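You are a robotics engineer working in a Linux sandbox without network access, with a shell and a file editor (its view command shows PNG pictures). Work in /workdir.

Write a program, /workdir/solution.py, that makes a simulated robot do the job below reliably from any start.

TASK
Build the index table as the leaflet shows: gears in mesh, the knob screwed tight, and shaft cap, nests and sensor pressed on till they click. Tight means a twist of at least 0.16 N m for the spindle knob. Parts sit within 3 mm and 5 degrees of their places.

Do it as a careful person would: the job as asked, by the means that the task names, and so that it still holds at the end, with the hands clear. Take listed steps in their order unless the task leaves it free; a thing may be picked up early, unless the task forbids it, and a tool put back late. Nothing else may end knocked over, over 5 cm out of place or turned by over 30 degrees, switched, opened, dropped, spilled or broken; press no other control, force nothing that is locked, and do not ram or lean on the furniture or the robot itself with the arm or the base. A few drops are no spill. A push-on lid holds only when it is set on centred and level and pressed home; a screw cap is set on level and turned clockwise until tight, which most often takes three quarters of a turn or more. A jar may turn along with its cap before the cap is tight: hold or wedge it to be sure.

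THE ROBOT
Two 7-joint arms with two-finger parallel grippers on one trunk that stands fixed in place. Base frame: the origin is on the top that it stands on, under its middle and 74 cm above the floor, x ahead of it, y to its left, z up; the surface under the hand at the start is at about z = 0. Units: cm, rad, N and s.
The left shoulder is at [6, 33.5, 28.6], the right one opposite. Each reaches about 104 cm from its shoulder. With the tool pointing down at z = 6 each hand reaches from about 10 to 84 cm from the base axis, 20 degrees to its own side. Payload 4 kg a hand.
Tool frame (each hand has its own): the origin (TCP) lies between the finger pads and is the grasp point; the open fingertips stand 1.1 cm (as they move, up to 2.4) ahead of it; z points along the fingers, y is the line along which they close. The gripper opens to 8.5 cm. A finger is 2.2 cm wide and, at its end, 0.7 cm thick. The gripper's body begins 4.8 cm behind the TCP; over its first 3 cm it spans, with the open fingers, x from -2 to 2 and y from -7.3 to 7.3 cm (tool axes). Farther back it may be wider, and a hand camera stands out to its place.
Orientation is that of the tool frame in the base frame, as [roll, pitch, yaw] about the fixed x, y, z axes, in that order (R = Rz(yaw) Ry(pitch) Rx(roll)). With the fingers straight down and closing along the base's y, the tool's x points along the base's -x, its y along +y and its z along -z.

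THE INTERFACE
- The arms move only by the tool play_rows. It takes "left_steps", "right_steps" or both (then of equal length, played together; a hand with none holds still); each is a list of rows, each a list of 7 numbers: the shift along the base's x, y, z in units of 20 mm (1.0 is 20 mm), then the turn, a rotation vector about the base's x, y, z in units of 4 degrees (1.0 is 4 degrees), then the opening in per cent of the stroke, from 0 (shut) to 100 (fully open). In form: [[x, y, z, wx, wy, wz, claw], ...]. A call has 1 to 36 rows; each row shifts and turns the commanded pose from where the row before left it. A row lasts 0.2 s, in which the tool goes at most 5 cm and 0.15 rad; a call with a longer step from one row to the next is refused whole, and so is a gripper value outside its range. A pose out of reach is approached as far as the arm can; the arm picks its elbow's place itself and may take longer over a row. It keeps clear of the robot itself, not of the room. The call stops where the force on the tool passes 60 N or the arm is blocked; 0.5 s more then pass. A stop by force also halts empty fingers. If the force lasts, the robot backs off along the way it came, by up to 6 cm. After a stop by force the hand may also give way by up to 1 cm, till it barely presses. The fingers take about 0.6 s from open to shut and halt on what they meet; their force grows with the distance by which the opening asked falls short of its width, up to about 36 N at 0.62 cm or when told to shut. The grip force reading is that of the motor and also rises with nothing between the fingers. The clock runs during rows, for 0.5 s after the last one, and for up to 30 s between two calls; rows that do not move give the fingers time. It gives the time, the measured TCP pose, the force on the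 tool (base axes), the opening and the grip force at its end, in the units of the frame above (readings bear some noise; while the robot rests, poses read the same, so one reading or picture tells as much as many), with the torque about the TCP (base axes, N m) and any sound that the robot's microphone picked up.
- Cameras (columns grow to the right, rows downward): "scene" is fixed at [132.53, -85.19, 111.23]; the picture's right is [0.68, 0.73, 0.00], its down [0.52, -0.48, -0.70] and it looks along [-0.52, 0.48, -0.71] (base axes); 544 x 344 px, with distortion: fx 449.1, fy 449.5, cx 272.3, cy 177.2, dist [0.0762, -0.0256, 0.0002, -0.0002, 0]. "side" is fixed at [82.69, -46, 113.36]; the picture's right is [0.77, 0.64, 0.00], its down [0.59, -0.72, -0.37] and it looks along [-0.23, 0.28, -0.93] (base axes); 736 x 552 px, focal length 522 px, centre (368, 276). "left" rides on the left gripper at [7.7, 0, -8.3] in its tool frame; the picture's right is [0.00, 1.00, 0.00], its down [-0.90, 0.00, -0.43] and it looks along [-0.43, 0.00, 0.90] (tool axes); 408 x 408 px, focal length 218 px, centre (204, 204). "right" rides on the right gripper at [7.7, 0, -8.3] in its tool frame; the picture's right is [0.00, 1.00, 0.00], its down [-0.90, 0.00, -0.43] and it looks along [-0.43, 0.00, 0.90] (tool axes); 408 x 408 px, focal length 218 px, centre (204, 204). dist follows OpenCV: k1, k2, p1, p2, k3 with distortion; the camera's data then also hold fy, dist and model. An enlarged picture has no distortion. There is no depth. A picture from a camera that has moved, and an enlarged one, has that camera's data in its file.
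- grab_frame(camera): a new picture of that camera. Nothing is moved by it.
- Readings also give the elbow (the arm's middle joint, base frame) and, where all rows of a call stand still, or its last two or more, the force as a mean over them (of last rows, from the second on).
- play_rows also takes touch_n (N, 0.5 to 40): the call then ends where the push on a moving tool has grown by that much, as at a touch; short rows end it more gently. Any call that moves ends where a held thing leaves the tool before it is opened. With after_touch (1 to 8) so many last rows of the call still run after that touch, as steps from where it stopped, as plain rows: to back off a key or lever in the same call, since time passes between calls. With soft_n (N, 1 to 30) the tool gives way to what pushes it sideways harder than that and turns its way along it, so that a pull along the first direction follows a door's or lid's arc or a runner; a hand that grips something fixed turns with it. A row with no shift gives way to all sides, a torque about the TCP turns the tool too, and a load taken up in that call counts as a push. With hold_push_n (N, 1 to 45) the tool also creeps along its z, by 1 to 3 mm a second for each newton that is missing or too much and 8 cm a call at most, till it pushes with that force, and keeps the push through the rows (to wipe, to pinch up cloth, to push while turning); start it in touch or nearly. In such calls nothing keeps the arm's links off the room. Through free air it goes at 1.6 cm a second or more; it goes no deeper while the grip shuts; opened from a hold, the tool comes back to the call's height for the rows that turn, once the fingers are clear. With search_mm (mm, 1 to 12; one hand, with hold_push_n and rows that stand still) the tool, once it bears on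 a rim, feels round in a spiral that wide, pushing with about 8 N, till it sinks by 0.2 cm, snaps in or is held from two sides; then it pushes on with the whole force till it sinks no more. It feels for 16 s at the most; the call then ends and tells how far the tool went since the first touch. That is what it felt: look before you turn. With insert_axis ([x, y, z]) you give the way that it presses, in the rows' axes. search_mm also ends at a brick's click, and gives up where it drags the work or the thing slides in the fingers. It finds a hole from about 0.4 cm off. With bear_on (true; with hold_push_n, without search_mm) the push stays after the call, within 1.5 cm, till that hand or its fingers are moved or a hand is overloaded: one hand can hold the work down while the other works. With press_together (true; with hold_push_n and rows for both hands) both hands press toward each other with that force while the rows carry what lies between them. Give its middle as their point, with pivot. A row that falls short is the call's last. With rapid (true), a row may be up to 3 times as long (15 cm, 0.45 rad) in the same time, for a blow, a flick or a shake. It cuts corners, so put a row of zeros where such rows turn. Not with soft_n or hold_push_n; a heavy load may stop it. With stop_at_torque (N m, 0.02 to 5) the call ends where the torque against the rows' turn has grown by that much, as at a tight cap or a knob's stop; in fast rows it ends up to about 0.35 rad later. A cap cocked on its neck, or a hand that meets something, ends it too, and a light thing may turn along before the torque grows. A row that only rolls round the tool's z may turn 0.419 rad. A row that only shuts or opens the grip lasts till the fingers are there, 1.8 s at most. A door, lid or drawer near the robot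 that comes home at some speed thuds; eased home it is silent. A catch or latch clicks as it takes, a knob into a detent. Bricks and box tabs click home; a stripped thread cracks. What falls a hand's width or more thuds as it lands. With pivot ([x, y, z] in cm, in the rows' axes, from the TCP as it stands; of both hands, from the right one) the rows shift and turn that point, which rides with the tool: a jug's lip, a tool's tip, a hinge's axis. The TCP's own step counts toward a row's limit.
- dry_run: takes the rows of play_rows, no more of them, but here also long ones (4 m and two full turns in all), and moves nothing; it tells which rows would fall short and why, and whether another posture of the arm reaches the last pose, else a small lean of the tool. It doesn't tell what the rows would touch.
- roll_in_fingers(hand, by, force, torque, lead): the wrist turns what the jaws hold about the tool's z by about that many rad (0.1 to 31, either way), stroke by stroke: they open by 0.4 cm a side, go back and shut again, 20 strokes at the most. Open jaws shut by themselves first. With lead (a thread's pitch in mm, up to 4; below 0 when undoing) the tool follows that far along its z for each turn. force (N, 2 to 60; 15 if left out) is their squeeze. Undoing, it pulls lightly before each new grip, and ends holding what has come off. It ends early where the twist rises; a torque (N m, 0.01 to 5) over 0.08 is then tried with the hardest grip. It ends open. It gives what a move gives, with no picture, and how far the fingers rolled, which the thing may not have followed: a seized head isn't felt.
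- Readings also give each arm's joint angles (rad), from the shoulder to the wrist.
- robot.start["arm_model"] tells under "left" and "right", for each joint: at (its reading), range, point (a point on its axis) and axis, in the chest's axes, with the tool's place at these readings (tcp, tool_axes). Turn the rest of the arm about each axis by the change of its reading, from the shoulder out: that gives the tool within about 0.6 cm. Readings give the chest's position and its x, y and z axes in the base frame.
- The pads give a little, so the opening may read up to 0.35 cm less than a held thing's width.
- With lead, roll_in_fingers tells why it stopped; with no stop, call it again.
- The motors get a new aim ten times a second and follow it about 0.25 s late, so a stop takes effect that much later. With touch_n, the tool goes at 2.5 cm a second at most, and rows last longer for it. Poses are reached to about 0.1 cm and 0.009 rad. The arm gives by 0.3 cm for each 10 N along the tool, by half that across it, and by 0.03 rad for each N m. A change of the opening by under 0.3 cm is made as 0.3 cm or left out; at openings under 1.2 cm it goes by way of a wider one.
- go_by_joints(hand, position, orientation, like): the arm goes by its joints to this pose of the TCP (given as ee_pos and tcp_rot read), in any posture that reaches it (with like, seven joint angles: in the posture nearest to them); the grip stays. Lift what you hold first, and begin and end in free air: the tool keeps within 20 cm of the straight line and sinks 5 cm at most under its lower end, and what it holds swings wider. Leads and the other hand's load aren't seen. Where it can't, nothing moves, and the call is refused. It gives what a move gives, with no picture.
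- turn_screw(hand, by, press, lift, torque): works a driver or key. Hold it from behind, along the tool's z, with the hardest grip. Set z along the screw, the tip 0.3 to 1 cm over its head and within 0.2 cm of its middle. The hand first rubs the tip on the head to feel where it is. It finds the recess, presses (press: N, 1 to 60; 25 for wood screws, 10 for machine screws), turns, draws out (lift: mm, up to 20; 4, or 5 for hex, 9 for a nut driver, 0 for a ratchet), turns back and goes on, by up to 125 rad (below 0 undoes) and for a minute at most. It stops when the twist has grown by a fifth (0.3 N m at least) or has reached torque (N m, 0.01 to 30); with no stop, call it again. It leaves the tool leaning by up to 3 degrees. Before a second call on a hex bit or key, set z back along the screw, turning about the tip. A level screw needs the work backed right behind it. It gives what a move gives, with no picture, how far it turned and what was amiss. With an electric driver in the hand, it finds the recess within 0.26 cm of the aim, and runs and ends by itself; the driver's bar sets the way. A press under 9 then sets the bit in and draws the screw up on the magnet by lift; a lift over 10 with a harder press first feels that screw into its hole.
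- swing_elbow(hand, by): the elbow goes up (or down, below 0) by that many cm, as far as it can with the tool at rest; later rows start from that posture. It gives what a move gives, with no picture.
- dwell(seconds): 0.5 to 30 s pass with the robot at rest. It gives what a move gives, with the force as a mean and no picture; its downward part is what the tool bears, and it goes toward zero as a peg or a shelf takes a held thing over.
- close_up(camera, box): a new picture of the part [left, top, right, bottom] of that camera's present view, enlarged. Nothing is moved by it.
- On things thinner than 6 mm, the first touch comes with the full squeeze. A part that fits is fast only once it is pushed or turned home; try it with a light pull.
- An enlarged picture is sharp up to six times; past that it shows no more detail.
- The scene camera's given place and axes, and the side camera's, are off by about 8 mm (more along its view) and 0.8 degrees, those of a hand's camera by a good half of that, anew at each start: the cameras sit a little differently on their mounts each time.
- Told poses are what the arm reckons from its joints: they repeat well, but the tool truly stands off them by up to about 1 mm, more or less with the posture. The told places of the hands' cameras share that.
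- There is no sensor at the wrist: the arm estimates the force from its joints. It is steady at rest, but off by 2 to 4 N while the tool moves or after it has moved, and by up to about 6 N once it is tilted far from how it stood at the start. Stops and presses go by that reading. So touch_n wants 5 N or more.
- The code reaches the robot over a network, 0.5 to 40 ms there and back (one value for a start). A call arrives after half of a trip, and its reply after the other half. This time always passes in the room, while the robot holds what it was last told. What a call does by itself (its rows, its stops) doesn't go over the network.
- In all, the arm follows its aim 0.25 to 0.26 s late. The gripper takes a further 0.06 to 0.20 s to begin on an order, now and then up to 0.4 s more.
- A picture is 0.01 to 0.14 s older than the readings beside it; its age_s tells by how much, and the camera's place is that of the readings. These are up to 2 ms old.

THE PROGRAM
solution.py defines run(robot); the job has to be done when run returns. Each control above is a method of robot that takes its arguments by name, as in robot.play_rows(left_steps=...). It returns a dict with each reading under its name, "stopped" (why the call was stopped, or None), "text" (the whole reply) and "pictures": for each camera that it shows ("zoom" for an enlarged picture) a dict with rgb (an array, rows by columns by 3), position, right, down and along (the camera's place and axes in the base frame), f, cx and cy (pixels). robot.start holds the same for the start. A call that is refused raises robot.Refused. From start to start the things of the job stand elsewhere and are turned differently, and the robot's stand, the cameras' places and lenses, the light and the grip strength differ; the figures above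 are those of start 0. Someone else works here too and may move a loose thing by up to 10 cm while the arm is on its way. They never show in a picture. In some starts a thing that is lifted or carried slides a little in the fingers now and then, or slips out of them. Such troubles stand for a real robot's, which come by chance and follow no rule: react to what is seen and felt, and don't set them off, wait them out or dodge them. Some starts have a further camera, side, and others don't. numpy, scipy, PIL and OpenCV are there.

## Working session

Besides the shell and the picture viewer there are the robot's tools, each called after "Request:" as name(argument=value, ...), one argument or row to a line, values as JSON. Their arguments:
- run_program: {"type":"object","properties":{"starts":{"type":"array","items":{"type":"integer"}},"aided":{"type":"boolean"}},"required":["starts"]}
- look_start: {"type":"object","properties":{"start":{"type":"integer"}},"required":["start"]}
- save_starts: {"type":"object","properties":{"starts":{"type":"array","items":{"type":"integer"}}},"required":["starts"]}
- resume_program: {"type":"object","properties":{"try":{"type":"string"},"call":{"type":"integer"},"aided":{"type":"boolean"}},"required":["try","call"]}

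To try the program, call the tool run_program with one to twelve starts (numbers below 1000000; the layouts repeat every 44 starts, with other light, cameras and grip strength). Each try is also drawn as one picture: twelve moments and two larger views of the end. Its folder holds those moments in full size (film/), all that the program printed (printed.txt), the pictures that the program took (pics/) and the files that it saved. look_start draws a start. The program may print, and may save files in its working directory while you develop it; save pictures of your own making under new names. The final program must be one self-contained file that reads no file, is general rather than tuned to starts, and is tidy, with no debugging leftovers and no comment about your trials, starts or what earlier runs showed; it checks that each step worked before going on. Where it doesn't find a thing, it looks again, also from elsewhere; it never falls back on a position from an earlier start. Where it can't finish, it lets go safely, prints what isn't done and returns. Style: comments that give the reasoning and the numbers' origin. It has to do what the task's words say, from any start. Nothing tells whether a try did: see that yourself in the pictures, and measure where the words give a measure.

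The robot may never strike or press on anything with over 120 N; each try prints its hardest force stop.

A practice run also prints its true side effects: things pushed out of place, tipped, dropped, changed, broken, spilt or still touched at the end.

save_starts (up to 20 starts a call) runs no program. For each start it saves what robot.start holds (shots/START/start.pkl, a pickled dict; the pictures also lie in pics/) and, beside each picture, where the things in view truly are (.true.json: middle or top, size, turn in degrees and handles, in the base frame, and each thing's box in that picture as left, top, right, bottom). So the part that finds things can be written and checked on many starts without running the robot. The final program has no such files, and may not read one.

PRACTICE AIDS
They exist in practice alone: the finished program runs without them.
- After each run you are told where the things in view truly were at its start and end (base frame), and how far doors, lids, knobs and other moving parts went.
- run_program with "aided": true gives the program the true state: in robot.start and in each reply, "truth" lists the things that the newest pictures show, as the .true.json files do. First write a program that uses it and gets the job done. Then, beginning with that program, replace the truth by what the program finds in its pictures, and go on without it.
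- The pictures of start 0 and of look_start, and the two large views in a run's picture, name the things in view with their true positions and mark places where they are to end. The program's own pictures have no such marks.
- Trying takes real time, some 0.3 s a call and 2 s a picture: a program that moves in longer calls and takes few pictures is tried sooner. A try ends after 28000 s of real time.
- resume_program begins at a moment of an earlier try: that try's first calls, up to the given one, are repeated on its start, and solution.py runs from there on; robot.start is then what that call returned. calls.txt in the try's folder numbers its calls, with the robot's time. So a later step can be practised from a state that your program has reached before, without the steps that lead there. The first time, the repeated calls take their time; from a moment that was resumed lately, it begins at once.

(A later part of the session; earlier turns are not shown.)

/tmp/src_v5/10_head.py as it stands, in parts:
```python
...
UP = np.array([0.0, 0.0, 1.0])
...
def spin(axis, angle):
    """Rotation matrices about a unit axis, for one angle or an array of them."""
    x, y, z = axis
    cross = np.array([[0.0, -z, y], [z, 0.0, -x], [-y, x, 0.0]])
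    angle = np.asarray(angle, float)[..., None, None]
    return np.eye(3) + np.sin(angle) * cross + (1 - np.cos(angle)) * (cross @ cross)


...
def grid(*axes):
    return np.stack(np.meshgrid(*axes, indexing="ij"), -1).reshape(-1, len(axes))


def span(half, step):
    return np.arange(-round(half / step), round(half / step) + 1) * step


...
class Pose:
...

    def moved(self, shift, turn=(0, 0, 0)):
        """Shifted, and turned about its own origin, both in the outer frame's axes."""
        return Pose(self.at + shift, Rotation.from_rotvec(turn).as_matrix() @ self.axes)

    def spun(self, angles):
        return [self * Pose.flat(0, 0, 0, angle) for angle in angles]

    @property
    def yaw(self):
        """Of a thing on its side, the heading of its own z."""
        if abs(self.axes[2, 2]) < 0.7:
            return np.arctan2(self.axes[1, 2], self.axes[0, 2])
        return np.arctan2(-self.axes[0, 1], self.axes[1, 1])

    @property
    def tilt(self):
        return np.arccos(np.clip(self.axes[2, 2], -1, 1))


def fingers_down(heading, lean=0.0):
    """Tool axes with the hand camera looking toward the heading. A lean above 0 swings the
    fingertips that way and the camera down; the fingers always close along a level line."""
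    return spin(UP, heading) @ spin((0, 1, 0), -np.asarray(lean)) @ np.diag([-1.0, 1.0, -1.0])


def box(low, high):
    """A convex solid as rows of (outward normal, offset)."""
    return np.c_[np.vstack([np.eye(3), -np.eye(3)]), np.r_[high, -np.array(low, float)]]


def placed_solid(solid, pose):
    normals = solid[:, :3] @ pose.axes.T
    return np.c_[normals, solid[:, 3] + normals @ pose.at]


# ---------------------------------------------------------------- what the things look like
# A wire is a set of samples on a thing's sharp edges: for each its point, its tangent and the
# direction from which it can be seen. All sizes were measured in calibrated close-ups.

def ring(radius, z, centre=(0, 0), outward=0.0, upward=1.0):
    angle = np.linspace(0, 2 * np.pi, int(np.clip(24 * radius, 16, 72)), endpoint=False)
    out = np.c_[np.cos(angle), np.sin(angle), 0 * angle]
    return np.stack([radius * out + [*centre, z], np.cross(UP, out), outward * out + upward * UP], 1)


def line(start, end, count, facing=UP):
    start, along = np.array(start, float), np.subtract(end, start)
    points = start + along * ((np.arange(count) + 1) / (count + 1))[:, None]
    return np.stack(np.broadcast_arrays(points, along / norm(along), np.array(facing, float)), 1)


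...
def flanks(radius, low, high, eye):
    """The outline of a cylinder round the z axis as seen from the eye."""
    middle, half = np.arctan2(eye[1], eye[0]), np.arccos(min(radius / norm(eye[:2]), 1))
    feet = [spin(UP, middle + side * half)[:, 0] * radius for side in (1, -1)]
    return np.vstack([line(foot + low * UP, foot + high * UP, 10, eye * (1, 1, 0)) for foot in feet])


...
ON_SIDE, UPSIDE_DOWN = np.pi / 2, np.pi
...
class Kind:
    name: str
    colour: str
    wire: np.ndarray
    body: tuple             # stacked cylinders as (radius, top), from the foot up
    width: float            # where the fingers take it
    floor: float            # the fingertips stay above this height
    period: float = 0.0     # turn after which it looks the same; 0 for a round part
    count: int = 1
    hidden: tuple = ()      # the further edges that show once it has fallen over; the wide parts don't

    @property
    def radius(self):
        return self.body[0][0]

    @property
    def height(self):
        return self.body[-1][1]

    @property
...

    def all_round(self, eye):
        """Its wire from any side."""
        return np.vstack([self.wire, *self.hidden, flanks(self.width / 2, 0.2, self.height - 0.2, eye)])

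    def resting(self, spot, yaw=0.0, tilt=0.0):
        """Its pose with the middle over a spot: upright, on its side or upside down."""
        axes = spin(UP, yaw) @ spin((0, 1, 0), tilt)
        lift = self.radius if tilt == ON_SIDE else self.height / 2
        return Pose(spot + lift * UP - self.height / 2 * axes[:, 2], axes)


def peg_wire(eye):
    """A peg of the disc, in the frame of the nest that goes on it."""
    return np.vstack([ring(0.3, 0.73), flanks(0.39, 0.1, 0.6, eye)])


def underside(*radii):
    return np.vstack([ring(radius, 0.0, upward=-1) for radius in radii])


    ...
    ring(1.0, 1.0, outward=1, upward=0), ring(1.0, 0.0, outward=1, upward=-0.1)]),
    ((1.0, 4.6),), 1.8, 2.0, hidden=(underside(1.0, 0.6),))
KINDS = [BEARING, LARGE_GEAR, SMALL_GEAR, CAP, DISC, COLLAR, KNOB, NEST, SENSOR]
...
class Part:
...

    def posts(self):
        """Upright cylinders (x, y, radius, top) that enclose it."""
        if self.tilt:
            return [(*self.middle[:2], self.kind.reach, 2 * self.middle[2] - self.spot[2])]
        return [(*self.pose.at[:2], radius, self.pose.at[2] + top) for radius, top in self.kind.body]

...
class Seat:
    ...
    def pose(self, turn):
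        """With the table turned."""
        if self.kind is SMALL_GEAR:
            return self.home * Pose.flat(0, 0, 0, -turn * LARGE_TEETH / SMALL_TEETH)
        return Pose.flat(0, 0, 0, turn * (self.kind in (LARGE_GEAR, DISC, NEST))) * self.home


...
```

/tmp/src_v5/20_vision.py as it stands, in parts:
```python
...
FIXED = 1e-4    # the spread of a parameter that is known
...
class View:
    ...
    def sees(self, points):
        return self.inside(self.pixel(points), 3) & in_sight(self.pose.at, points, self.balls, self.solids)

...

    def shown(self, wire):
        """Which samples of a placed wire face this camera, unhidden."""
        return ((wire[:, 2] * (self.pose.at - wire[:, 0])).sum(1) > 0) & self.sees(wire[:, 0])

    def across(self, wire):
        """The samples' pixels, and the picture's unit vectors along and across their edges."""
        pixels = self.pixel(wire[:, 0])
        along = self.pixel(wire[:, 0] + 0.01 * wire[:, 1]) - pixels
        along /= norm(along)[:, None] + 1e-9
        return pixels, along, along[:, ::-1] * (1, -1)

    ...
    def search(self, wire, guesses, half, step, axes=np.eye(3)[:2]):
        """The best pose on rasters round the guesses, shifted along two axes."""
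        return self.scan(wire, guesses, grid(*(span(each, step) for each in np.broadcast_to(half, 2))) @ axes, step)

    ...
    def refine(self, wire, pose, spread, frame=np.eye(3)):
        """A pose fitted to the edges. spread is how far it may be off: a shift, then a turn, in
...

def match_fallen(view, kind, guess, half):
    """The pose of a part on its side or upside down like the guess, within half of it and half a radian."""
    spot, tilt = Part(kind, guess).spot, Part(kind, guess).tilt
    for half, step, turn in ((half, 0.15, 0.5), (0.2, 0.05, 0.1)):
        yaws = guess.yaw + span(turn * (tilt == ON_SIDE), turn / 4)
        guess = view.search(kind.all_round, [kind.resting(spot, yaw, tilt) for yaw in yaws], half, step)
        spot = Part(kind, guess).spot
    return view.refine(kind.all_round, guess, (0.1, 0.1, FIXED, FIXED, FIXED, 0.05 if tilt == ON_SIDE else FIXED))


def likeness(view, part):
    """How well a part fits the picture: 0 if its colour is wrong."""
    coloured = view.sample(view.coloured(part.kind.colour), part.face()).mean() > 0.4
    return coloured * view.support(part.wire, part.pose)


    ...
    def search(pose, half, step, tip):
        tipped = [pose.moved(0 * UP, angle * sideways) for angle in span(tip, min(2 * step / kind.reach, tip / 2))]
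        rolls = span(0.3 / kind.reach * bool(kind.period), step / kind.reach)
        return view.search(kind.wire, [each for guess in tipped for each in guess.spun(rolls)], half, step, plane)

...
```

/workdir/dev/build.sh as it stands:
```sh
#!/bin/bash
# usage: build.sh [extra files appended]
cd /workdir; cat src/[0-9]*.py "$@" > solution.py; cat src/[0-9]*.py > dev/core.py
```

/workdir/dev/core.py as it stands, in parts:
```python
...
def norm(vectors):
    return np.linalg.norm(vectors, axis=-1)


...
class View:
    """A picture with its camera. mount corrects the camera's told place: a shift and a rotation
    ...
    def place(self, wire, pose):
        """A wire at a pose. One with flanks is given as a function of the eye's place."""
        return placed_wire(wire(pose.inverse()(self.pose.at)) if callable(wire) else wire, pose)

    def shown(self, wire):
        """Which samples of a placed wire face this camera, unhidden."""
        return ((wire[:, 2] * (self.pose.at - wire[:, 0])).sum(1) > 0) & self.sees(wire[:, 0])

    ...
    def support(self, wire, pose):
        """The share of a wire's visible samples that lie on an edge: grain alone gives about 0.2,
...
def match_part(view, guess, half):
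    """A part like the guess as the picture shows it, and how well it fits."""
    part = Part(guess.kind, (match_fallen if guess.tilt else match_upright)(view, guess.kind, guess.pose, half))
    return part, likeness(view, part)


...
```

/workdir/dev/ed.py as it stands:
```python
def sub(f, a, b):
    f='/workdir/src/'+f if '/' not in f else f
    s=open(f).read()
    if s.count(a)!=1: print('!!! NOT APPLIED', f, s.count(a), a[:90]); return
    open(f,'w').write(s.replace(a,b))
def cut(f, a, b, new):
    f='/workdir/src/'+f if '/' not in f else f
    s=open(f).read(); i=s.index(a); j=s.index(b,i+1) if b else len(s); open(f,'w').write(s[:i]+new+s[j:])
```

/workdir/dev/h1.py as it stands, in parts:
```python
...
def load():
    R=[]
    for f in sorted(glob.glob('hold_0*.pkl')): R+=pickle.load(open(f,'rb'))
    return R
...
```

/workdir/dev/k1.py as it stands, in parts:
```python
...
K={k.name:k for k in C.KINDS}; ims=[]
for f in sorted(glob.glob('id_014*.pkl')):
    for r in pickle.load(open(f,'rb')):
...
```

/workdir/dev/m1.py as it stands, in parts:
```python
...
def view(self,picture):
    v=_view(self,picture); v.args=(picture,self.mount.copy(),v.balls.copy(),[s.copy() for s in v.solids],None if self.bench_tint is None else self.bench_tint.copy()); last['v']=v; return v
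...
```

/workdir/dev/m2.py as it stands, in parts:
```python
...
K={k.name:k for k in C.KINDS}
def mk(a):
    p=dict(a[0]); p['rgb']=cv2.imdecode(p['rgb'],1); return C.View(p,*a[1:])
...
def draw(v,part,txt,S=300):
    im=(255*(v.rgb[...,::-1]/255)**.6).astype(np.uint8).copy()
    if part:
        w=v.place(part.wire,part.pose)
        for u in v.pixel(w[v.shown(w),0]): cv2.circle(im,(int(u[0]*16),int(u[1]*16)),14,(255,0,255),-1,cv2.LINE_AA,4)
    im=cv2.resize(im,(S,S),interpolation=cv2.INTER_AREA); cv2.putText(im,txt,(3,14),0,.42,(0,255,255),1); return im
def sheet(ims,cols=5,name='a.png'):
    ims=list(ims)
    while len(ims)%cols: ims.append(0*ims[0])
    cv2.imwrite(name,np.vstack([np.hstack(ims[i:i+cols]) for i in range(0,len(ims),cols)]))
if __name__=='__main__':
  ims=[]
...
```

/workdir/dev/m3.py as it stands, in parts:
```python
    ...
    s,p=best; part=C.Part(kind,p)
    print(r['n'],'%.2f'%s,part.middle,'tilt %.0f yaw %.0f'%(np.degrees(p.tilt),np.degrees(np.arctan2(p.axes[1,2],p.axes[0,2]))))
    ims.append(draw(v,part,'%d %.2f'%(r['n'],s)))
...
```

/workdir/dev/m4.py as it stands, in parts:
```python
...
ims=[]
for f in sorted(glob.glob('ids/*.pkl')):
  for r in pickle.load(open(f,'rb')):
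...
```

```bash
cd /workdir/dev && export OMP_NUM_THREADS=1; python - <<'E'
import pickle
r=pickle.load(open('id_014_start1.pkl','rb'))
print(len(r)); 
for x in r[:1]+[y for y in r if y['what']!='look'][:1]+[y for y in r if y['what']=='look'][:1]: print({k:(type(v).__name__ if k in('args','res') else v) for k,v in x.items()})
E
(for r in 020_start122 020_start123 020_start124 020_start125 020_start126 020_start129 019_start119 019_start118; do timeout 250 python m1.py $r; done > /tmp/m1a.log 2>&1 &  for r in 020_start130 020_start131 020_start132 020_start133 020_start134 020_start135 019_start120 019_start116; do timeout 250 python m1.py $r; done > /tmp/m1b.log 2>&1 &) ; sleep 560; cat /tmp/m1a.log /tmp/m1b.log | cut -c1-150
```

```text
55
{'run': '014_start1', 'n': 28, 'what': 'blob', 'args': 'tuple', 'colour': 'red', 'width': np.float64(15.619357752890645), 'g0': array([40.08500315, 44.38453749,  0.        ]), 'g1': array([39.84213787, 44.17245727,  1.        ]), 'res': 'tuple'}
{'run': '014_start1', 'n': 28, 'what': 'blob', 'args': 'tuple', 'colour': 'red', 'width': np.float64(15.619357752890645), 'g0': array([40.08500315, 44.38453749,  0.        ]), 'g1': array([39.84213787, 44.17245727,  1.        ]), 'res': 'tuple'}
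{'run': '014_start1', 'n': 48, 'what': 'look', 'args': 'tuple', 'res': 'tuple', 'fit': np.float64(0.9767441860465116)}
Not done: fitting the large gear, fitting the small gear, fitting the shaft cap, fitting the index disc, fitting the collar, fitting the spindle knob,
real 32 cpu 32 rss 241
020_start122 55
The index table is built.
real 42 cpu 42 rss 255
020_start123 38
Not done: fitting the large gear, fitting the small gear, fitting the shaft cap, fitting the index disc, fitting the collar, fitting the spindle knob,
real 30 cpu 29 rss 244
020_start124 55
The index table is built.
real 150 cpu 148 rss 252
020_start125 65
The index table is built.
real 48 cpu 48 rss 257
020_start126 50
The index table is built.
real 40 cpu 39 rss 304
020_start129 36
The index table is built.
real 43 cpu 43 rss 247
019_start119 42
The index table is built.
real 36 cpu 36 rss 239
019_start118 37
Not done: fitting the small gear, fitting the shaft cap, fitting the index disc, fitting the collar, fitting the spindle knob, fitting the nest, fitti
real 93 cpu 93 rss 321
020_start130 95
The index table is built.
real 37 cpu 38 rss 254
020_start131 37
Not done: fitting the nest, fitting the position sensor.
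real 68 cpu 68 rss 273
020_start132 53
Not done: fitting the index disc, fitting the collar, fitting the spindle knob, fitting the nest, fitting the nest, fitting the nest, fitting the nest
real 33 cpu 33 rss 242
020_start133 32
Not done: fitting the nest, fitting the nest, fitting the position sensor.
real 152 cpu 151 rss 299
020_start134 85
Not done: fitting the large gear, fitting the small gear, fitting the shaft cap, fitting the index disc, fitting the collar, fitting the spindle knob,
real 32 cpu 32 rss 240
020_start135 51
The index table is built.
real 34 cpu 35 rss 242
019_start120 34
The index table is built.
real 34 cpu 35 rss 238
019_start116 29
```

```bash
cd /workdir && cat dev/ed.py && PYTHONPATH=dev python - <<'E'
from ed import *
f='src/10_head.py'
cut(f,'    def all_round(self, eye):','def peg_wire','''    def all_round(self, eye):
        """Its wire from any side."""
        return np.vstack([self.wire, *self.hidden, flanks(self.width / 2, self.bright + 0.2, self.height - 0.2, eye)])

    def lift(self, tilt):
        """The height of its middle over its lowest point."""
        return self.radius * abs(np.sin(tilt)) + self.height / 2 * abs(np.cos(tilt))

    def resting(self, spot, yaw=0.0, tilt=0.0):
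        """The part with its middle over a spot of what it rests on, and its top tilted toward the yaw."""
        axes = spin(UP, yaw) @ spin((0, 1, 0), tilt)
        return Part(self, Pose(spot + self.lift(tilt) * UP - self.height / 2 * axes[:, 2], axes))


''')
sub(f,'''    hidden: tuple = ()      # the further edges that show once it has fallen over; the wide parts don't
''','''    hidden: tuple = ()      # the further edges that show once it has fallen over; the wide parts don't
    bright: float = 0.0     # up to this height its side mirrors the bench, and has no outline
''')
sub(f,"((1.0, 4.6),), 1.8, 2.0, hidden=(underside(1.0, 0.6),))","((1.0, 4.6),), 1.8, 2.0, hidden=(underside(1.0, 0.6),), bright=3.2)")
cut(f,'''    @property
    def tilt(self):
        """0, ON_SIDE''','    def posts(self):','''    @property
    def flat(self):
        """Whether it lies on one of its ends."""
        return np.sin(self.pose.tilt) < 0.1

    @property
    def tilt(self):
        return UPSIDE_DOWN * round(self.pose.tilt / UPSIDE_DOWN) if self.flat else self.pose.tilt

    @property
    def spot(self):
        """The point under its middle of what it rests on."""
        return self.middle - self.kind.lift(self.tilt) * UP

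    @property
    def wire(self):
        return self.kind.all_round if self.tilt else self.kind.wire

    def flipped(self):
        """Turned end for end."""
        return self.kind.resting(self.spot, self.pose.yaw + np.pi, UPSIDE_DOWN - self.tilt)

    def settled(self):
        """As it comes to rest when it is let go on the bench."""
        return self.kind.resting(self.spot * (1, 1, 0), self.pose.yaw, ON_SIDE * round(self.tilt / ON_SIDE))

    def face(self):
        """Points on its upper side that have the colour of its kind."""
        radius, top = self.kind.body[0]
        if self.flat:
            return self.pose(ring(0.65 * radius, 0.0 if self.tilt else top)[:, 0])
        return self.pose(line((-0.8 * radius, 0, 0.75 * top), (-0.8 * radius, 0, 0.95 * top), 8)[:, 0])

''')
f='src/20_vision.py'
cut(f,'def match_fallen(','def likeness(','''def match_fallen(view, kind, guess, half):
    """The pose of a fallen part within half of the guess. Unless that lies flat, its heading may
    be off by 0.5 and its tilt by 0.25."""
    part = Part(kind, guess)
    for half, step, turn in ((half, 0.15, 0.5), (0.2, 0.05, 0.1)):
        turns = grid(span(turn, turn / 4), span(turn / 2, turn / 4)) if not part.flat else np.zeros((1, 2))
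        poses = [kind.resting(part.spot, part.pose.yaw + aside, np.clip(part.tilt + over, 0, UPSIDE_DOWN)).pose
                 for aside, over in turns]
        part = Part(kind, view.search(kind.all_round, poses, half, step))
    spread = (0.1, 0.1, *[FIXED] * 4) if part.flat else (0.1, 0.1, 0.02, FIXED, 0.03, 0.05)
    return view.refine(kind.all_round, part.pose, spread, spin(UP, part.pose.yaw))


''')
E
grep -n "resting\|ON_SIDE\|\.tilt" src/50_look.py src/60_job.py
```

```text
def sub(f, a, b):
    f='/workdir/src/'+f if '/' not in f else f
    s=open(f).read()
    if s.count(a)!=1: print('!!! NOT APPLIED', f, s.count(a), a[:90]); return
    open(f,'w').write(s.replace(a,b))
def cut(f, a, b, new):
    f='/workdir/src/'+f if '/' not in f else f
    s=open(f).read(); i=s.index(a); j=s.index(b,i+1) if b else len(s); open(f,'w').write(s[:i]+new+s[j:])
src/50_look.py:106:        guess = Part(kind, kind.resting(view.ground(pixel, level) * (1, 1, 0), yaw, tilt))
src/50_look.py:113:        fits += [match(kind, kind.radius, k * np.pi / 3, ON_SIDE) for k in range(6)]
src/50_look.py:148:    for yaw, tilt in ways + [(k * np.pi / 6, ON_SIDE) for k in range(12 * (kind.colour != "grey"))]:
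src/50_look.py:149:        guess = Part(kind, kind.resting(middle, yaw, tilt))
src/60_job.py:20:    return bool(part.tilt) and min(LEANS) <= lean - np.sign(lean) * ON_SIDE <= max(LEANS) and lean != 0
src/60_job.py:28:    if part.tilt == ON_SIDE:
src/60_job.py:179:            if part.tilt:
src/60_job.py:210:            onward = product(self.arms, (0.8, -0.8)) if part.tilt else product(takers, [0.0])
src/60_job.py:221:            spot = self.free_spot(arm, held, lean - np.sign(lean) * ON_SIDE * tips_back(part, lean), takers)
src/60_job.py:227:            good = worth > 1.5 and (not part.tilt or tips_back(part, lean)) and plan(arm, part, grasp, lean, takers)
src/60_job.py:248:        if fit < SURE - (0.15 if part.tilt else 0.05) or part not in self.bench.loose:
src/60_job.py:251:        period = 2 * np.pi if part.tilt == ON_SIDE else kind.period * (not part.tilt)
src/60_job.py:253:        part.pose = kind.resting(seen.spot, part.pose.yaw + turned, part.tilt)
src/60_job.py:280:        self.bench.loose.append(Part(part.kind, part.kind.resting(part.spot * (1, 1, 0), part.pose.yaw, part.tilt)))
src/60_job.py:457:            leans = [lean for lean in wrap(np.arctan2(-x, -z) + ON_SIDE * np.array([0, 1, -1, 2])) if -1.2 < lean < 0.9]
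```

```bash
cd /workdir && dev/build.sh dev/wrap.py && cd dev && cat > m5.py <<'E'
from m2 import *
import glob,collections
def looks():
    for f in sorted(glob.glob('ids/*.pkl')):
        for r in pickle.load(open(f,'rb')):
            if r['what']=='look':
                yield r['run'][4:].replace('start',''),r['n'],lambda r=r:mk(r['close']),C.Part(K[r['guess'][0]],C.Pose(*r['guess'][1:])),r['fit']
    for f in sorted(glob.glob('id_014*.pkl')):
        for r in pickle.load(open(f,'rb')):
            if r['what']=='look': yield 'u'+r['run'][9:],r['n'],lambda r=r:C.View(*r['args']),C.Part(K[r['res'][0]],C.Pose(*r['res'][1:])),r['fit']
def ev(v,p):
    w=p.kind.all_round; return (2*v.support(w,p.pose)-1)*v.shown(v.place(w,p.pose)).sum()
if __name__=='__main__':
  st=collections.defaultdict(list); ims=[]
  for run,n,view,g,old in looks():
    if not g.kind.hidden: continue
    v=view(); a,fa=C.match_part(v,g,0.8); b,fb=C.match_part(v,g.flipped(),0.8); d=ev(v,a)-ev(v,b)
    if g.tilt:
        print(run,n,g.kind.name,'t%d'%np.degrees(g.tilt),'old %.2f new %.2f flip %.2f'%(old,fa,fb),'ev %.0f %.0f'%(ev(v,a),ev(v,b)),'tilt %.0f'%np.degrees(a.tilt),a.spot-g.spot)
        p=a if d>0 else b; ims.append(draw(v,p,'%s:%d %.2f d%.0f t%.0f'%(run,n,max(fa,fb),d,np.degrees(p.tilt)),230))
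    else: st[g.kind.name].append((d,fa,fb))
  for k,x in st.items(): x=np.array(x); print(k,len(x),'d',np.percentile(x[:,0],[0,5,50,100]),'fit',np.percentile(x[:,1],[0,5,50]),'flip',np.percentile(x[:,2],[50,95,100]))
  sheet(ims[:49],7)
E
OMP_NUM_THREADS=1 python m5.py
```

```text
119 309 nest t180 old 0.80 new 0.80 flip 0.47 ev 75 31 tilt 180 [-0.02 -0.01  0.  ]
123 154 shaft cap t180 old 0.74 new 0.74 flip 0.40 ev 32 4 tilt 180 [-0.08  0.04  0.  ]
123 170 shaft cap t90 old 0.94 new 0.94 flip 0.39 ev 56 -15 tilt 90 [0.09 0.03 0.04]
126 503 position sensor t89 old 0.72 new 0.84 flip 0.00 ev 57 -14 tilt 91 [ 0.04 -0.07 -0.1 ]
131 187 shaft cap t90 old 0.91 new 0.90 flip 0.47 ev 53 -4 tilt 91 [-0.    0.12  0.03]
144 341 nest t180 old 0.81 new 0.81 flip 0.89 ev 79 121 tilt 180 [0.03 0.06 0.  ]
144 357 nest t90 old 0.00 new 0.65 flip 0.81 ev 49 82 tilt 102 [ 0.42  0.68 -0.11]
146 354 position sensor t89 old 0.42 new 0.68 flip 0.00 ev 22 4 tilt 91 [-0.05 -0.06 -0.07]
146 366 position sensor t89 old 0.32 new 0.56 flip 0.00 ev 8 2 tilt 88 [-0.09 -0.06  0.01]
146 378 position sensor t89 old 0.39 new 0.56 flip 0.00 ev 8 -38 tilt 87 [-0.01 -0.01  0.01]
146 390 position sensor t89 old 0.34 new 0.50 flip 0.00 ev 0 -13 tilt 95 [ 0.01 -0.11 -0.04]
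146 402 position sensor t89 old 0.44 new 0.74 flip 0.00 ev 30 -20 tilt 91 [-0.04 -0.09 -0.1 ]
146 416 position sensor t90 old 0.40 new 0.63 flip 0.00 ev 16 -5 tilt 91 [-0.02 -0.09 -0.1 ]
146 437 position sensor t89 old 0.32 new 0.47 flip 0.00 ev -6 -14 tilt 95 [ 0.01 -0.12 -0.05]
146 451 position sensor t90 old 0.53 new 0.52 flip 0.00 ev 2 -48 tilt 93 [ 0.01 -0.04 -0.11]
146 467 position sensor t90 old 0.89 new 0.85 flip 0.00 ev 58 -15 tilt 90 [ 0.05  0.1  -0.06]
u1 59 shaft cap t90 old 0.91 new 0.78 flip 0.73 ev 32 35 tilt 91 [-0.08 -0.08  0.05]
u1 101 position sensor t90 old 0.66 new 0.82 flip 0.00 ev 52 -21 tilt 91 [-0.02 -0.17 -0.1 ]
u1 117 collar t90 old 0.95 new 0.94 flip 0.94 ev 109 97 tilt 90 [0.08 0.06 0.01]
u1 192 shaft cap t90 old 0.85 new 0.86 flip 0.32 ev 48 -25 tilt 90 [0.14 0.09 0.01]
u1 259 collar t90 old 0.91 new 0.93 flip 0.95 ev 104 100 tilt 90 [-0.14  0.2   0.01]
u1 489 position sensor t90 old 0.56 new 0.42 flip 0.00 ev -10 8 tilt 99 [ 0.12  0.06 -0.11]
u26 59 shaft cap t90 old 0.60 new 0.53 flip 0.50 ev 2 0 tilt 102 [ 0.26  0.08 -0.  ]
u26 64 shaft cap t89 old 0.69 new 0.86 flip 0.69 ev 49 24 tilt 85 [-0.02  0.02 -0.06]
u26 76 shaft cap t180 old 0.93 new 0.87 flip 0.40 ev 51 -3 tilt 180 [0.05 0.01 0.  ]
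u26 91 spindle knob t90 old 0.61 new 0.61 flip 0.42 ev 24 -21 tilt 92 [ 0.11  0.03 -0.03]
u26 106 nest t90 old 0.82 new 0.42 flip 0.39 ev -23 -17 tilt 104 [ 0.54  0.16 -0.01]
u26 111 nest t89 old 0.58 new 0.85 flip 0.00 ev 90 52 tilt 90 [-0.03  0.02 -0.04]
u26 123 nest t180 old 0.92 new 0.86 flip 0.43 ev 74 6 tilt 180 [0.11 0.1  0.  ]
u26 139 position sensor t90 old 0.73 new 0.61 flip 0.00 ev 18 -1 tilt 94 [-0.03 -0.01  0.02]
u26 156 bearing t90 old 0.86 new 0.00 flip 0.00 ev -50 -50 tilt 104 [0.34 0.68 0.01]
u26 160 bearing t89 old 0.78 new 0.86 flip 0.00 ev 127 127 tilt 90 [-0.    0.05 -0.03]
u26 170 bearing t180 old 0.98 new 0.93 flip 0.99 ev 139 143 tilt 180 [0.07 0.14 0.  ]
u26 243 shaft cap t180 old 0.74 new 0.81 flip 0.54 ev 42 8 tilt 180 [-0.03 -0.07  0.  ]
u26 259 shaft cap t90 old 0.79 new 0.86 flip 0.51 ev 46 1 tilt 90 [ 0.08  0.08 -0.04]
u3 61 shaft cap t90 old 0.63 new 0.42 flip 0.55 ev -13 4 tilt 104 [ 0.19  0.12 -0.  ]
u3 76 spindle knob t90 old 0.59 new 0.67 flip 0.00 ev 37 -43 tilt 90 [-0.06 -0.08 -0.  ]
u3 93 nest t90 old 0.86 new 0.86 flip 0.79 ev 117 79 tilt 90 [-0.13  0.07 -0.01]
u3 108 position sensor t90 old 0.73 new 0.62 flip 0.00 ev 20 -18 tilt 92 [-0.05 -0.01 -0.07]
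u3 124 bearing t90 old 0.80 new 0.00 flip 0.31 ev -72 -68 tilt 99 [ 0.18 -0.65 -0.  ]
u3 130 bearing t89 old 0.38 new 0.43 flip 0.42 ev -26 -28 tilt 94 [ 0.34 -0.34  0.  ]
u3 148 bearing t89 old 0.33 new 0.40 flip 0.34 ev -34 -58 tilt 94 [ 0.35 -0.26 -0.  ]
u3 174 bearing t89 old 0.68 new 0.44 flip 0.43 ev -22 -24 tilt 94 [ 0.33 -0.24  0.  ]
u3 243 shaft cap t89 old 0.67 new 0.90 flip 0.52 ev 53 3 tilt 86 [-0.06  0.05 -0.03]
u3 311 spindle knob t90 old 0.69 new 0.70 flip 0.46 ev 46 -9 tilt 90 [ 0.05 -0.13  0.02]
u3 426 nest t90 old 0.72 new 0.76 flip 0.80 ev 85 81 tilt 90 [ 0.08  0.06 -0.02]
u3 469 position sensor t89 old 0.76 new 0.40 flip 0.00 ev -12 11 tilt 100 [-0.14  0.03  0.07]
u8 73 shaft cap t90 old 0.93 new 0.36 flip 0.39 ev -21 -17 tilt 104 [-0.06 -0.11 -0.01]
u8 89 spindle knob t90 old 0.45 new 0.23 flip 0.00 ev -69 -53 tilt 105 [ 0.38 -0.35 -0.02]
u8 105 nest t90 old 0.26 new 0.89 flip 0.81 ev 127 85 tilt 79 [ 0.38  0.64 -0.06]
u8 120 position sensor t90 old 0.54 new 0.65 flip 0.00 ev 24 -38 tilt 92 [-0.14 -0.2  -0.09]
u8 136 bearing t90 old 0.00 new 0.13 flip 0.00 ev -132 -54 tilt 98 [0.74 0.59 0.  ]
u8 158 bearing t89 old 0.42 new 0.06 flip 0.00 ev -156 -162 tilt 101 [0.67 0.59 0.  ]
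u8 182 bearing t90 old 0.00 new 0.00 flip 0.00 ev -131 -140 tilt 106 [-0.03  0.18  0.01]
bearing 51 d [-14.98  -4.     0.   179.64] fit [0.8  0.88 0.99] flip [0.91 0.96 0.98]
small gear 63 d [-65.92 -57.48 106.   176.36] fit [0.29 0.3  0.98] flip [0.56 0.65 0.73]
shaft cap 44 d [26.   29.34 41.   89.  ] fit [0.85 0.87 0.97] flip [0.58 0.69 0.71]
collar 35 d [10.   14.   16.   20.03] fit [0.87 0.94 1.  ] flip [0.94 0.98 0.99]
spindle knob 33 d [  9.78  34.66  69.09 118.6 ] fit [0.63 0.72 0.88] flip [0.35 0.44 0.51]
nest 146 d [-24.    28.    49.15  71.58] fit [0.   0.8  0.91] flip [0.81 0.86 0.9 ]
position sensor 43 d [ 59.   69.1  90.  133. ] fit [0.   0.   0.86] flip [0.29 0.44 0.49]
```

View /workdir/dev/a.png

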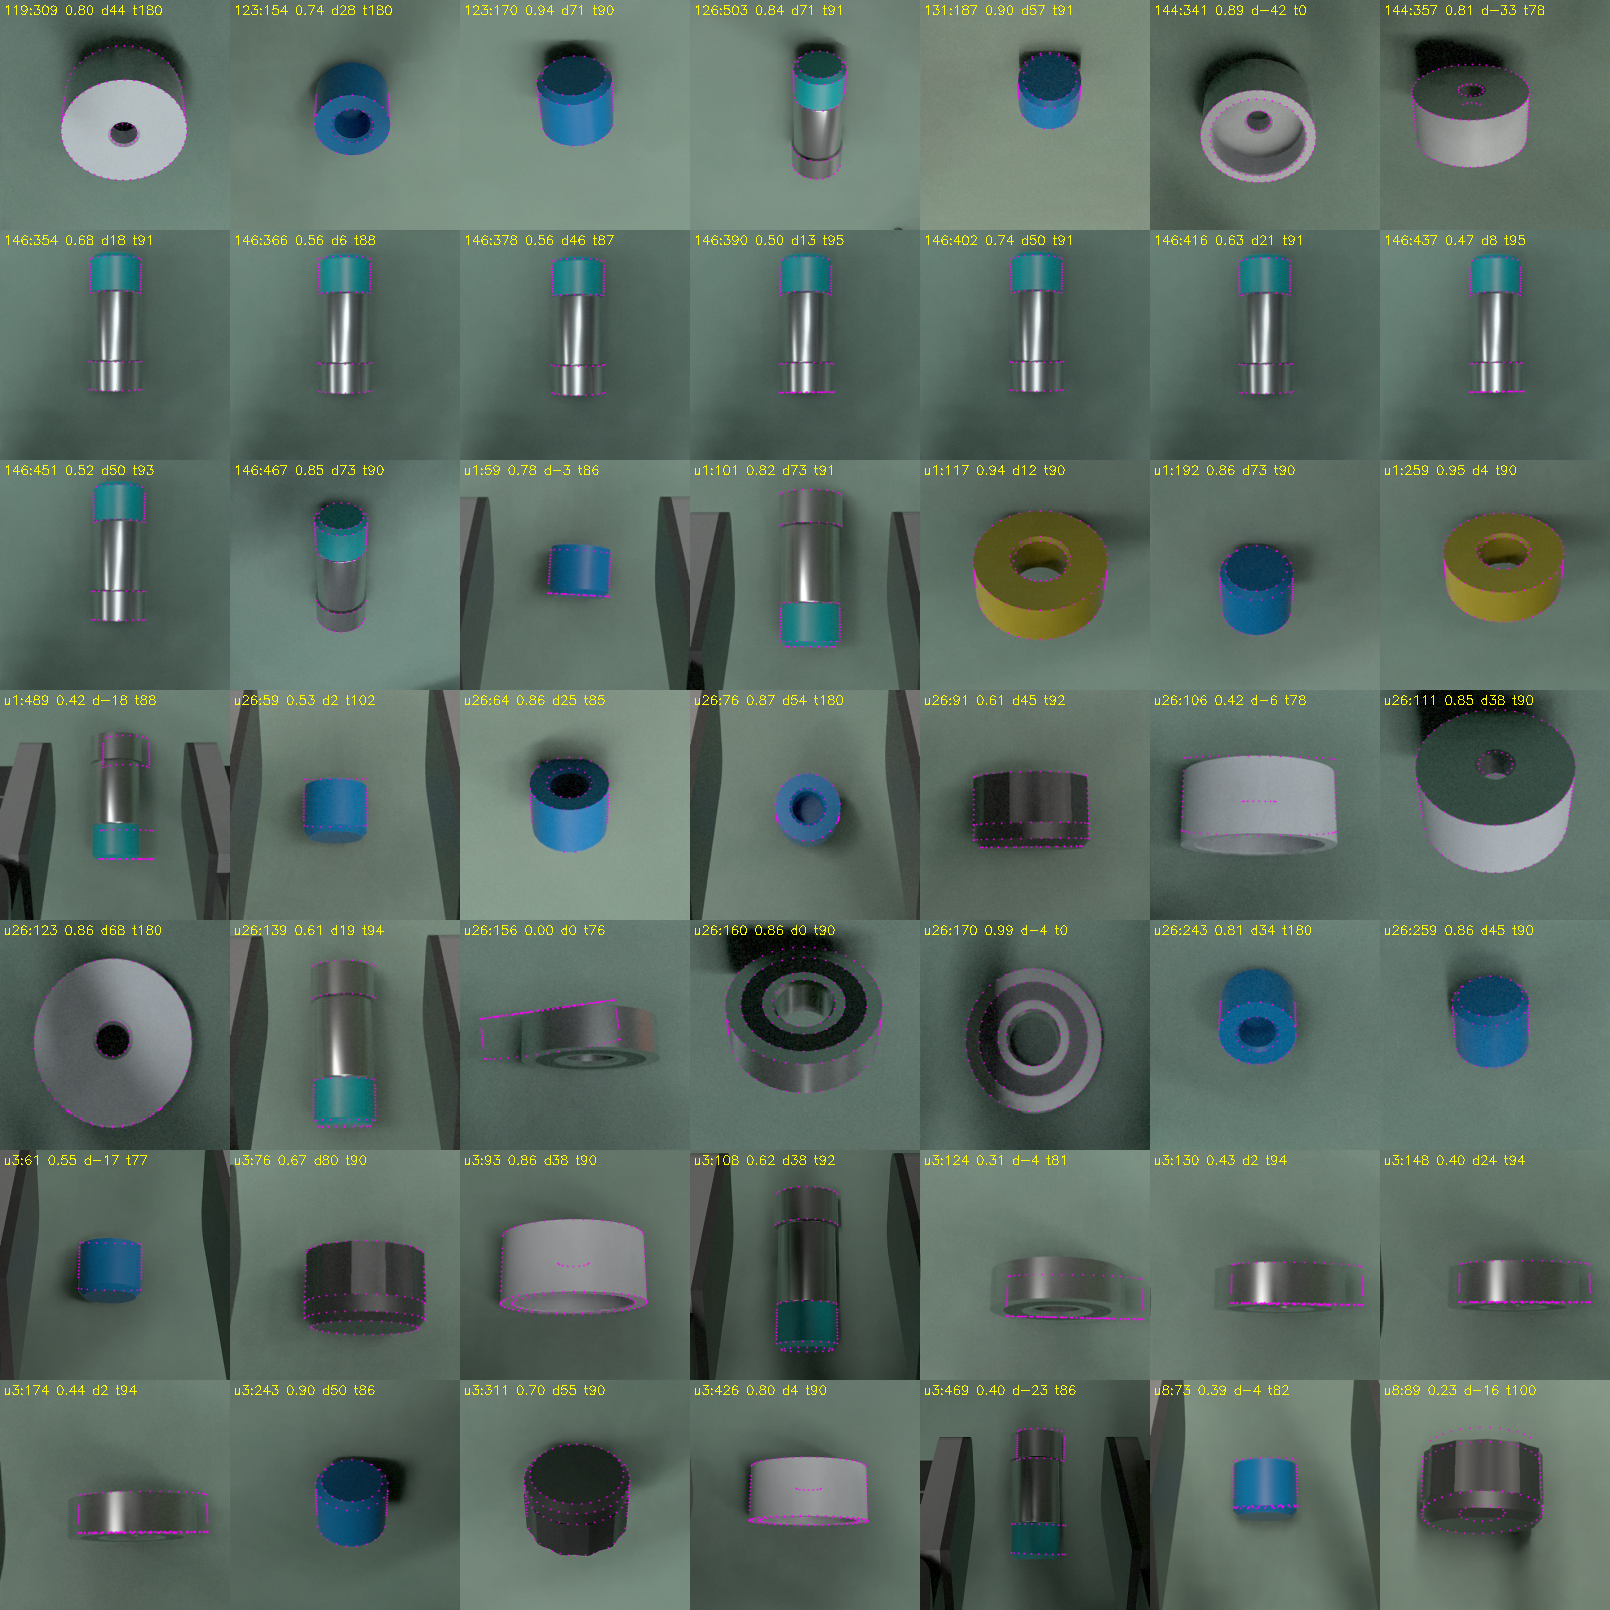

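```bash
cd /workdir && PYTHONPATH=dev python - <<'E'
from ed import *
f='src/20_vision.py'
cut(f,'def match_fallen(','def likeness(','''def match_fallen(view, kind, guess, half):
    """The pose of a fallen part within half of the guess. Unless that lies flat, its heading may
    be off by 0.5 and its tilt by 0.1."""
    part = Part(kind, guess)
    for half, step, turn in ((half, 0.15, 0.5), (0.2, 0.05, 0.1)):
        yaws = part.pose.yaw + span(turn * (not part.flat), turn / 4)
        poses = [kind.resting(part.spot, yaw, part.tilt).pose for yaw in yaws]
        part = Part(kind, view.search(kind.all_round, poses, half, step))
    spread = (0.1, 0.1, *[FIXED] * 4) if part.flat else (0.1, 0.1, 0.02, FIXED, 0.03, 0.05)
    return view.refine(kind.all_round, part.pose, spread, spin(UP, part.pose.yaw))


''')
cut(f,'    def shown(self, wire):','    def across(','''    def shown(self, wire):
        """Which samples of a placed wire face this camera, unhidden. Those at a grazing angle are
        left out: they crowd on one line, and would fit any straight edge."""
        rays = self.pose.at - wire[:, 0]
        return ((wire[:, 2] * rays).sum(1) > 0.1 * norm(rays)) & self.sees(wire[:, 0])

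''')
E
dev/build.sh dev/wrap.py && cd dev && cat > m6.py <<'E'
from m5 import *
ims=[]; out=[]
for run,n,view,g,old in looks():
    if not g.tilt: continue
    v=view()
    gs=[g.kind.resting(g.spot,g.pose.yaw,g.tilt+o) for o in C.span(0.2*(not g.flat),0.2)]
    A=[C.match_part(v,x,0.8) for x in gs]; B=[C.match_part(v,x.flipped(),0.8) for x in gs]
    key=lambda m:ev(v,m[0]) if m[1]>0 else -999
    a,b=max(A,key=key),max(B,key=key); d=key(a)-key(b); p,fit=a if d>-10 else b
    print(run,n,g.kind.name,'t%d'%np.degrees(g.tilt),'old %.2f new %.2f flip %.2f'%(old,a[1],b[1]),'ev %.0f %.0f'%(key(a),key(b)),'tilt %.0f'%np.degrees(p.tilt),p.spot-g.spot)
    ims.append((fit,draw(v,p,'%s:%d %.2f d%.0f t%.0f'%(run,n,fit,d,np.degrees(p.tilt)),260)))
sheet([im for _,im in sorted(ims,key=lambda x:x[0])][:18],6)
E
OMP_NUM_THREADS=1 python m6.py
```

```text
119 309 nest t180 old 0.80 new 0.79 flip 0.47 ev 71 27 tilt 180 [-0.02 -0.01  0.  ]
123 154 shaft cap t180 old 0.74 new 0.73 flip 0.41 ev 30 6 tilt 180 [-0.08  0.04  0.  ]
123 170 shaft cap t90 old 0.94 new 0.97 flip 0.70 ev 57 27 tilt 90 [ 0.05  0.03 -0.01]
126 503 position sensor t89 old 0.72 new 0.84 flip 0.00 ev 54 -999 tilt 91 [ 0.04 -0.07 -0.1 ]
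131 187 shaft cap t90 old 0.91 new 0.91 flip 0.49 ev 55 -1 tilt 90 [-0.05  0.07 -0.01]
144 341 nest t180 old 0.81 new 0.82 flip 0.89 ev 77 117 tilt 0 [0.02 0.05 0.  ]
144 357 nest t90 old 0.00 new 0.65 flip 0.80 ev 47 77 tilt 78 [ 0.43  0.68 -0.11]
146 354 position sensor t89 old 0.42 new 0.63 flip 0.00 ev 16 -999 tilt 91 [-0.06 -0.07 -0.09]
146 366 position sensor t89 old 0.32 new 0.57 flip 0.00 ev 8 -999 tilt 91 [-0.07 -0.09 -0.09]
146 378 position sensor t89 old 0.39 new 0.63 flip 0.00 ev 16 -999 tilt 91 [-0.   -0.07 -0.08]
146 390 position sensor t89 old 0.34 new 0.58 flip 0.00 ev 10 -999 tilt 91 [-0.01 -0.08 -0.13]
146 402 position sensor t89 old 0.44 new 0.73 flip 0.00 ev 28 -999 tilt 91 [-0.04 -0.09 -0.11]
146 416 position sensor t90 old 0.40 new 0.62 flip 0.00 ev 14 -999 tilt 91 [-0.02 -0.09 -0.11]
146 437 position sensor t89 old 0.32 new 0.60 flip 0.00 ev 12 -999 tilt 91 [-0.01 -0.09 -0.12]
146 451 position sensor t90 old 0.53 new 0.52 flip 0.00 ev 2 -999 tilt 92 [ 0.02 -0.   -0.14]
146 467 position sensor t90 old 0.89 new 0.85 flip 0.00 ev 56 -999 tilt 90 [ 0.05  0.1  -0.06]
u1 59 shaft cap t90 old 0.91 new 0.88 flip 0.84 ev 30 26 tilt 89 [-0.1  -0.07  0.01]
u1 101 position sensor t90 old 0.66 new 0.77 flip 0.00 ev 34 -999 tilt 90 [-0.03 -0.18 -0.03]
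u1 117 collar t90 old 0.95 new 0.94 flip 0.94 ev 106 93 tilt 90 [0.07 0.07 0.01]
u1 192 shaft cap t90 old 0.85 new 0.85 flip 0.42 ev 44 -11 tilt 90 [ 0.19  0.06 -0.04]
u1 259 collar t90 old 0.91 new 0.94 flip 0.93 ev 107 93 tilt 90 [-0.14  0.2   0.01]
u1 489 position sensor t90 old 0.56 new 0.60 flip 0.00 ev 12 -999 tilt 91 [ 0.11  0.07 -0.06]
u26 59 shaft cap t90 old 0.60 new 0.85 flip 0.52 ev 41 3 tilt 86 [ 0.09  0.18 -0.01]
u26 64 shaft cap t89 old 0.69 new 0.72 flip 0.68 ev 29 22 tilt 88 [ 0.02 -0.   -0.04]
u26 76 shaft cap t180 old 0.93 new 0.88 flip 0.33 ev 49 -7 tilt 180 [0.05 0.   0.  ]
u26 91 spindle knob t90 old 0.61 new 0.72 flip 0.00 ev 31 -999 tilt 90 [ 0.07  0.05 -0.  ]
u26 106 nest t90 old 0.82 new 0.86 flip 0.80 ev 113 79 tilt 90 [0.09 0.16 0.04]
u26 111 nest t89 old 0.58 new 0.86 flip 0.24 ev 87 -85 tilt 90 [-0.03  0.02 -0.04]
u26 123 nest t180 old 0.92 new 0.91 flip 0.43 ev 60 0 tilt 180 [0.11 0.1  0.  ]
u26 139 position sensor t90 old 0.73 new 0.84 flip 0.00 ev 42 -999 tilt 91 [-0.01  0.04 -0.09]
u26 156 bearing t90 old 0.86 new 0.84 flip 0.85 ev 120 122 tilt 90 [ 0.05 -0.38  0.03]
u26 160 bearing t89 old 0.78 new 0.86 flip 0.00 ev 125 -999 tilt 90 [-0.    0.05 -0.03]
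u26 170 bearing t180 old 0.98 new 0.98 flip 0.99 ev 131 133 tilt 180 [0.07 0.14 0.  ]
u26 243 shaft cap t180 old 0.74 new 0.81 flip 0.51 ev 41 3 tilt 180 [-0.03 -0.07  0.  ]
u26 259 shaft cap t90 old 0.79 new 0.83 flip 0.57 ev 40 9 tilt 90 [ 0.08  0.07 -0.03]
u3 61 shaft cap t90 old 0.63 new 0.92 flip 0.55 ev 50 7 tilt 86 [ 0.01  0.22 -0.02]
u3 76 spindle knob t90 old 0.59 new 0.67 flip 0.33 ev 37 -40 tilt 90 [-0.06 -0.08  0.  ]
u3 93 nest t90 old 0.86 new 0.86 flip 0.79 ev 115 77 tilt 90 [-0.13  0.07 -0.01]
u3 108 position sensor t90 old 0.73 new 0.74 flip 0.00 ev 37 -999 tilt 90 [-0.05 -0.   -0.05]
u3 124 bearing t90 old 0.80 new 0.81 flip 0.81 ev 108 108 tilt 90 [ 0.1  -0.18  0.01]
u3 130 bearing t89 old 0.38 new 0.41 flip 0.43 ev -10 -8 tilt 91 [ 0.24 -0.4  -0.  ]
u3 148 bearing t89 old 0.33 new 0.38 flip 0.40 ev -14 -12 tilt 90 [ 0.28 -0.38  0.01]
u3 174 bearing t89 old 0.68 new 0.84 flip 0.84 ev 40 40 tilt 90 [ 0.07 -0.04 -0.  ]
u3 243 shaft cap t89 old 0.67 new 0.90 flip 0.46 ev 49 -5 tilt 86 [-0.06  0.05 -0.03]
u3 311 spindle knob t90 old 0.69 new 0.68 flip 0.47 ev 41 -5 tilt 90 [ 0.05 -0.13  0.02]
u3 426 nest t90 old 0.72 new 0.83 flip 0.86 ev 47 49 tilt 90 [ 0.08  0.06 -0.01]
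u3 469 position sensor t89 old 0.76 new 0.89 flip 0.00 ev 48 -999 tilt 91 [-0.08  0.07 -0.06]
u8 73 shaft cap t90 old 0.93 new 0.95 flip 0.73 ev 52 35 tilt 90 [ 0.01  0.03 -0.01]
u8 89 spindle knob t90 old 0.45 new 0.55 flip 0.19 ev 10 -44 tilt 90 [ 0.39 -0.01  0.  ]
u8 105 nest t90 old 0.26 new 0.89 flip 0.81 ev 123 82 tilt 79 [ 0.38  0.64 -0.06]
u8 120 position sensor t90 old 0.54 new 0.76 flip 0.00 ev 32 -999 tilt 90 [-0.14 -0.19 -0.04]
u8 136 bearing t90 old 0.00 new 0.60 flip 0.60 ev 12 12 tilt 90 [-0.    0.14  0.01]
u8 158 bearing t89 old 0.42 new 0.61 flip 0.49 ev 40 -3 tilt 90 [0.01 0.09 0.02]
u8 182 bearing t90 old 0.00 new 0.00 flip 0.00 ev -999 -999 tilt 78 [-0.6   0.07  0.01]
```

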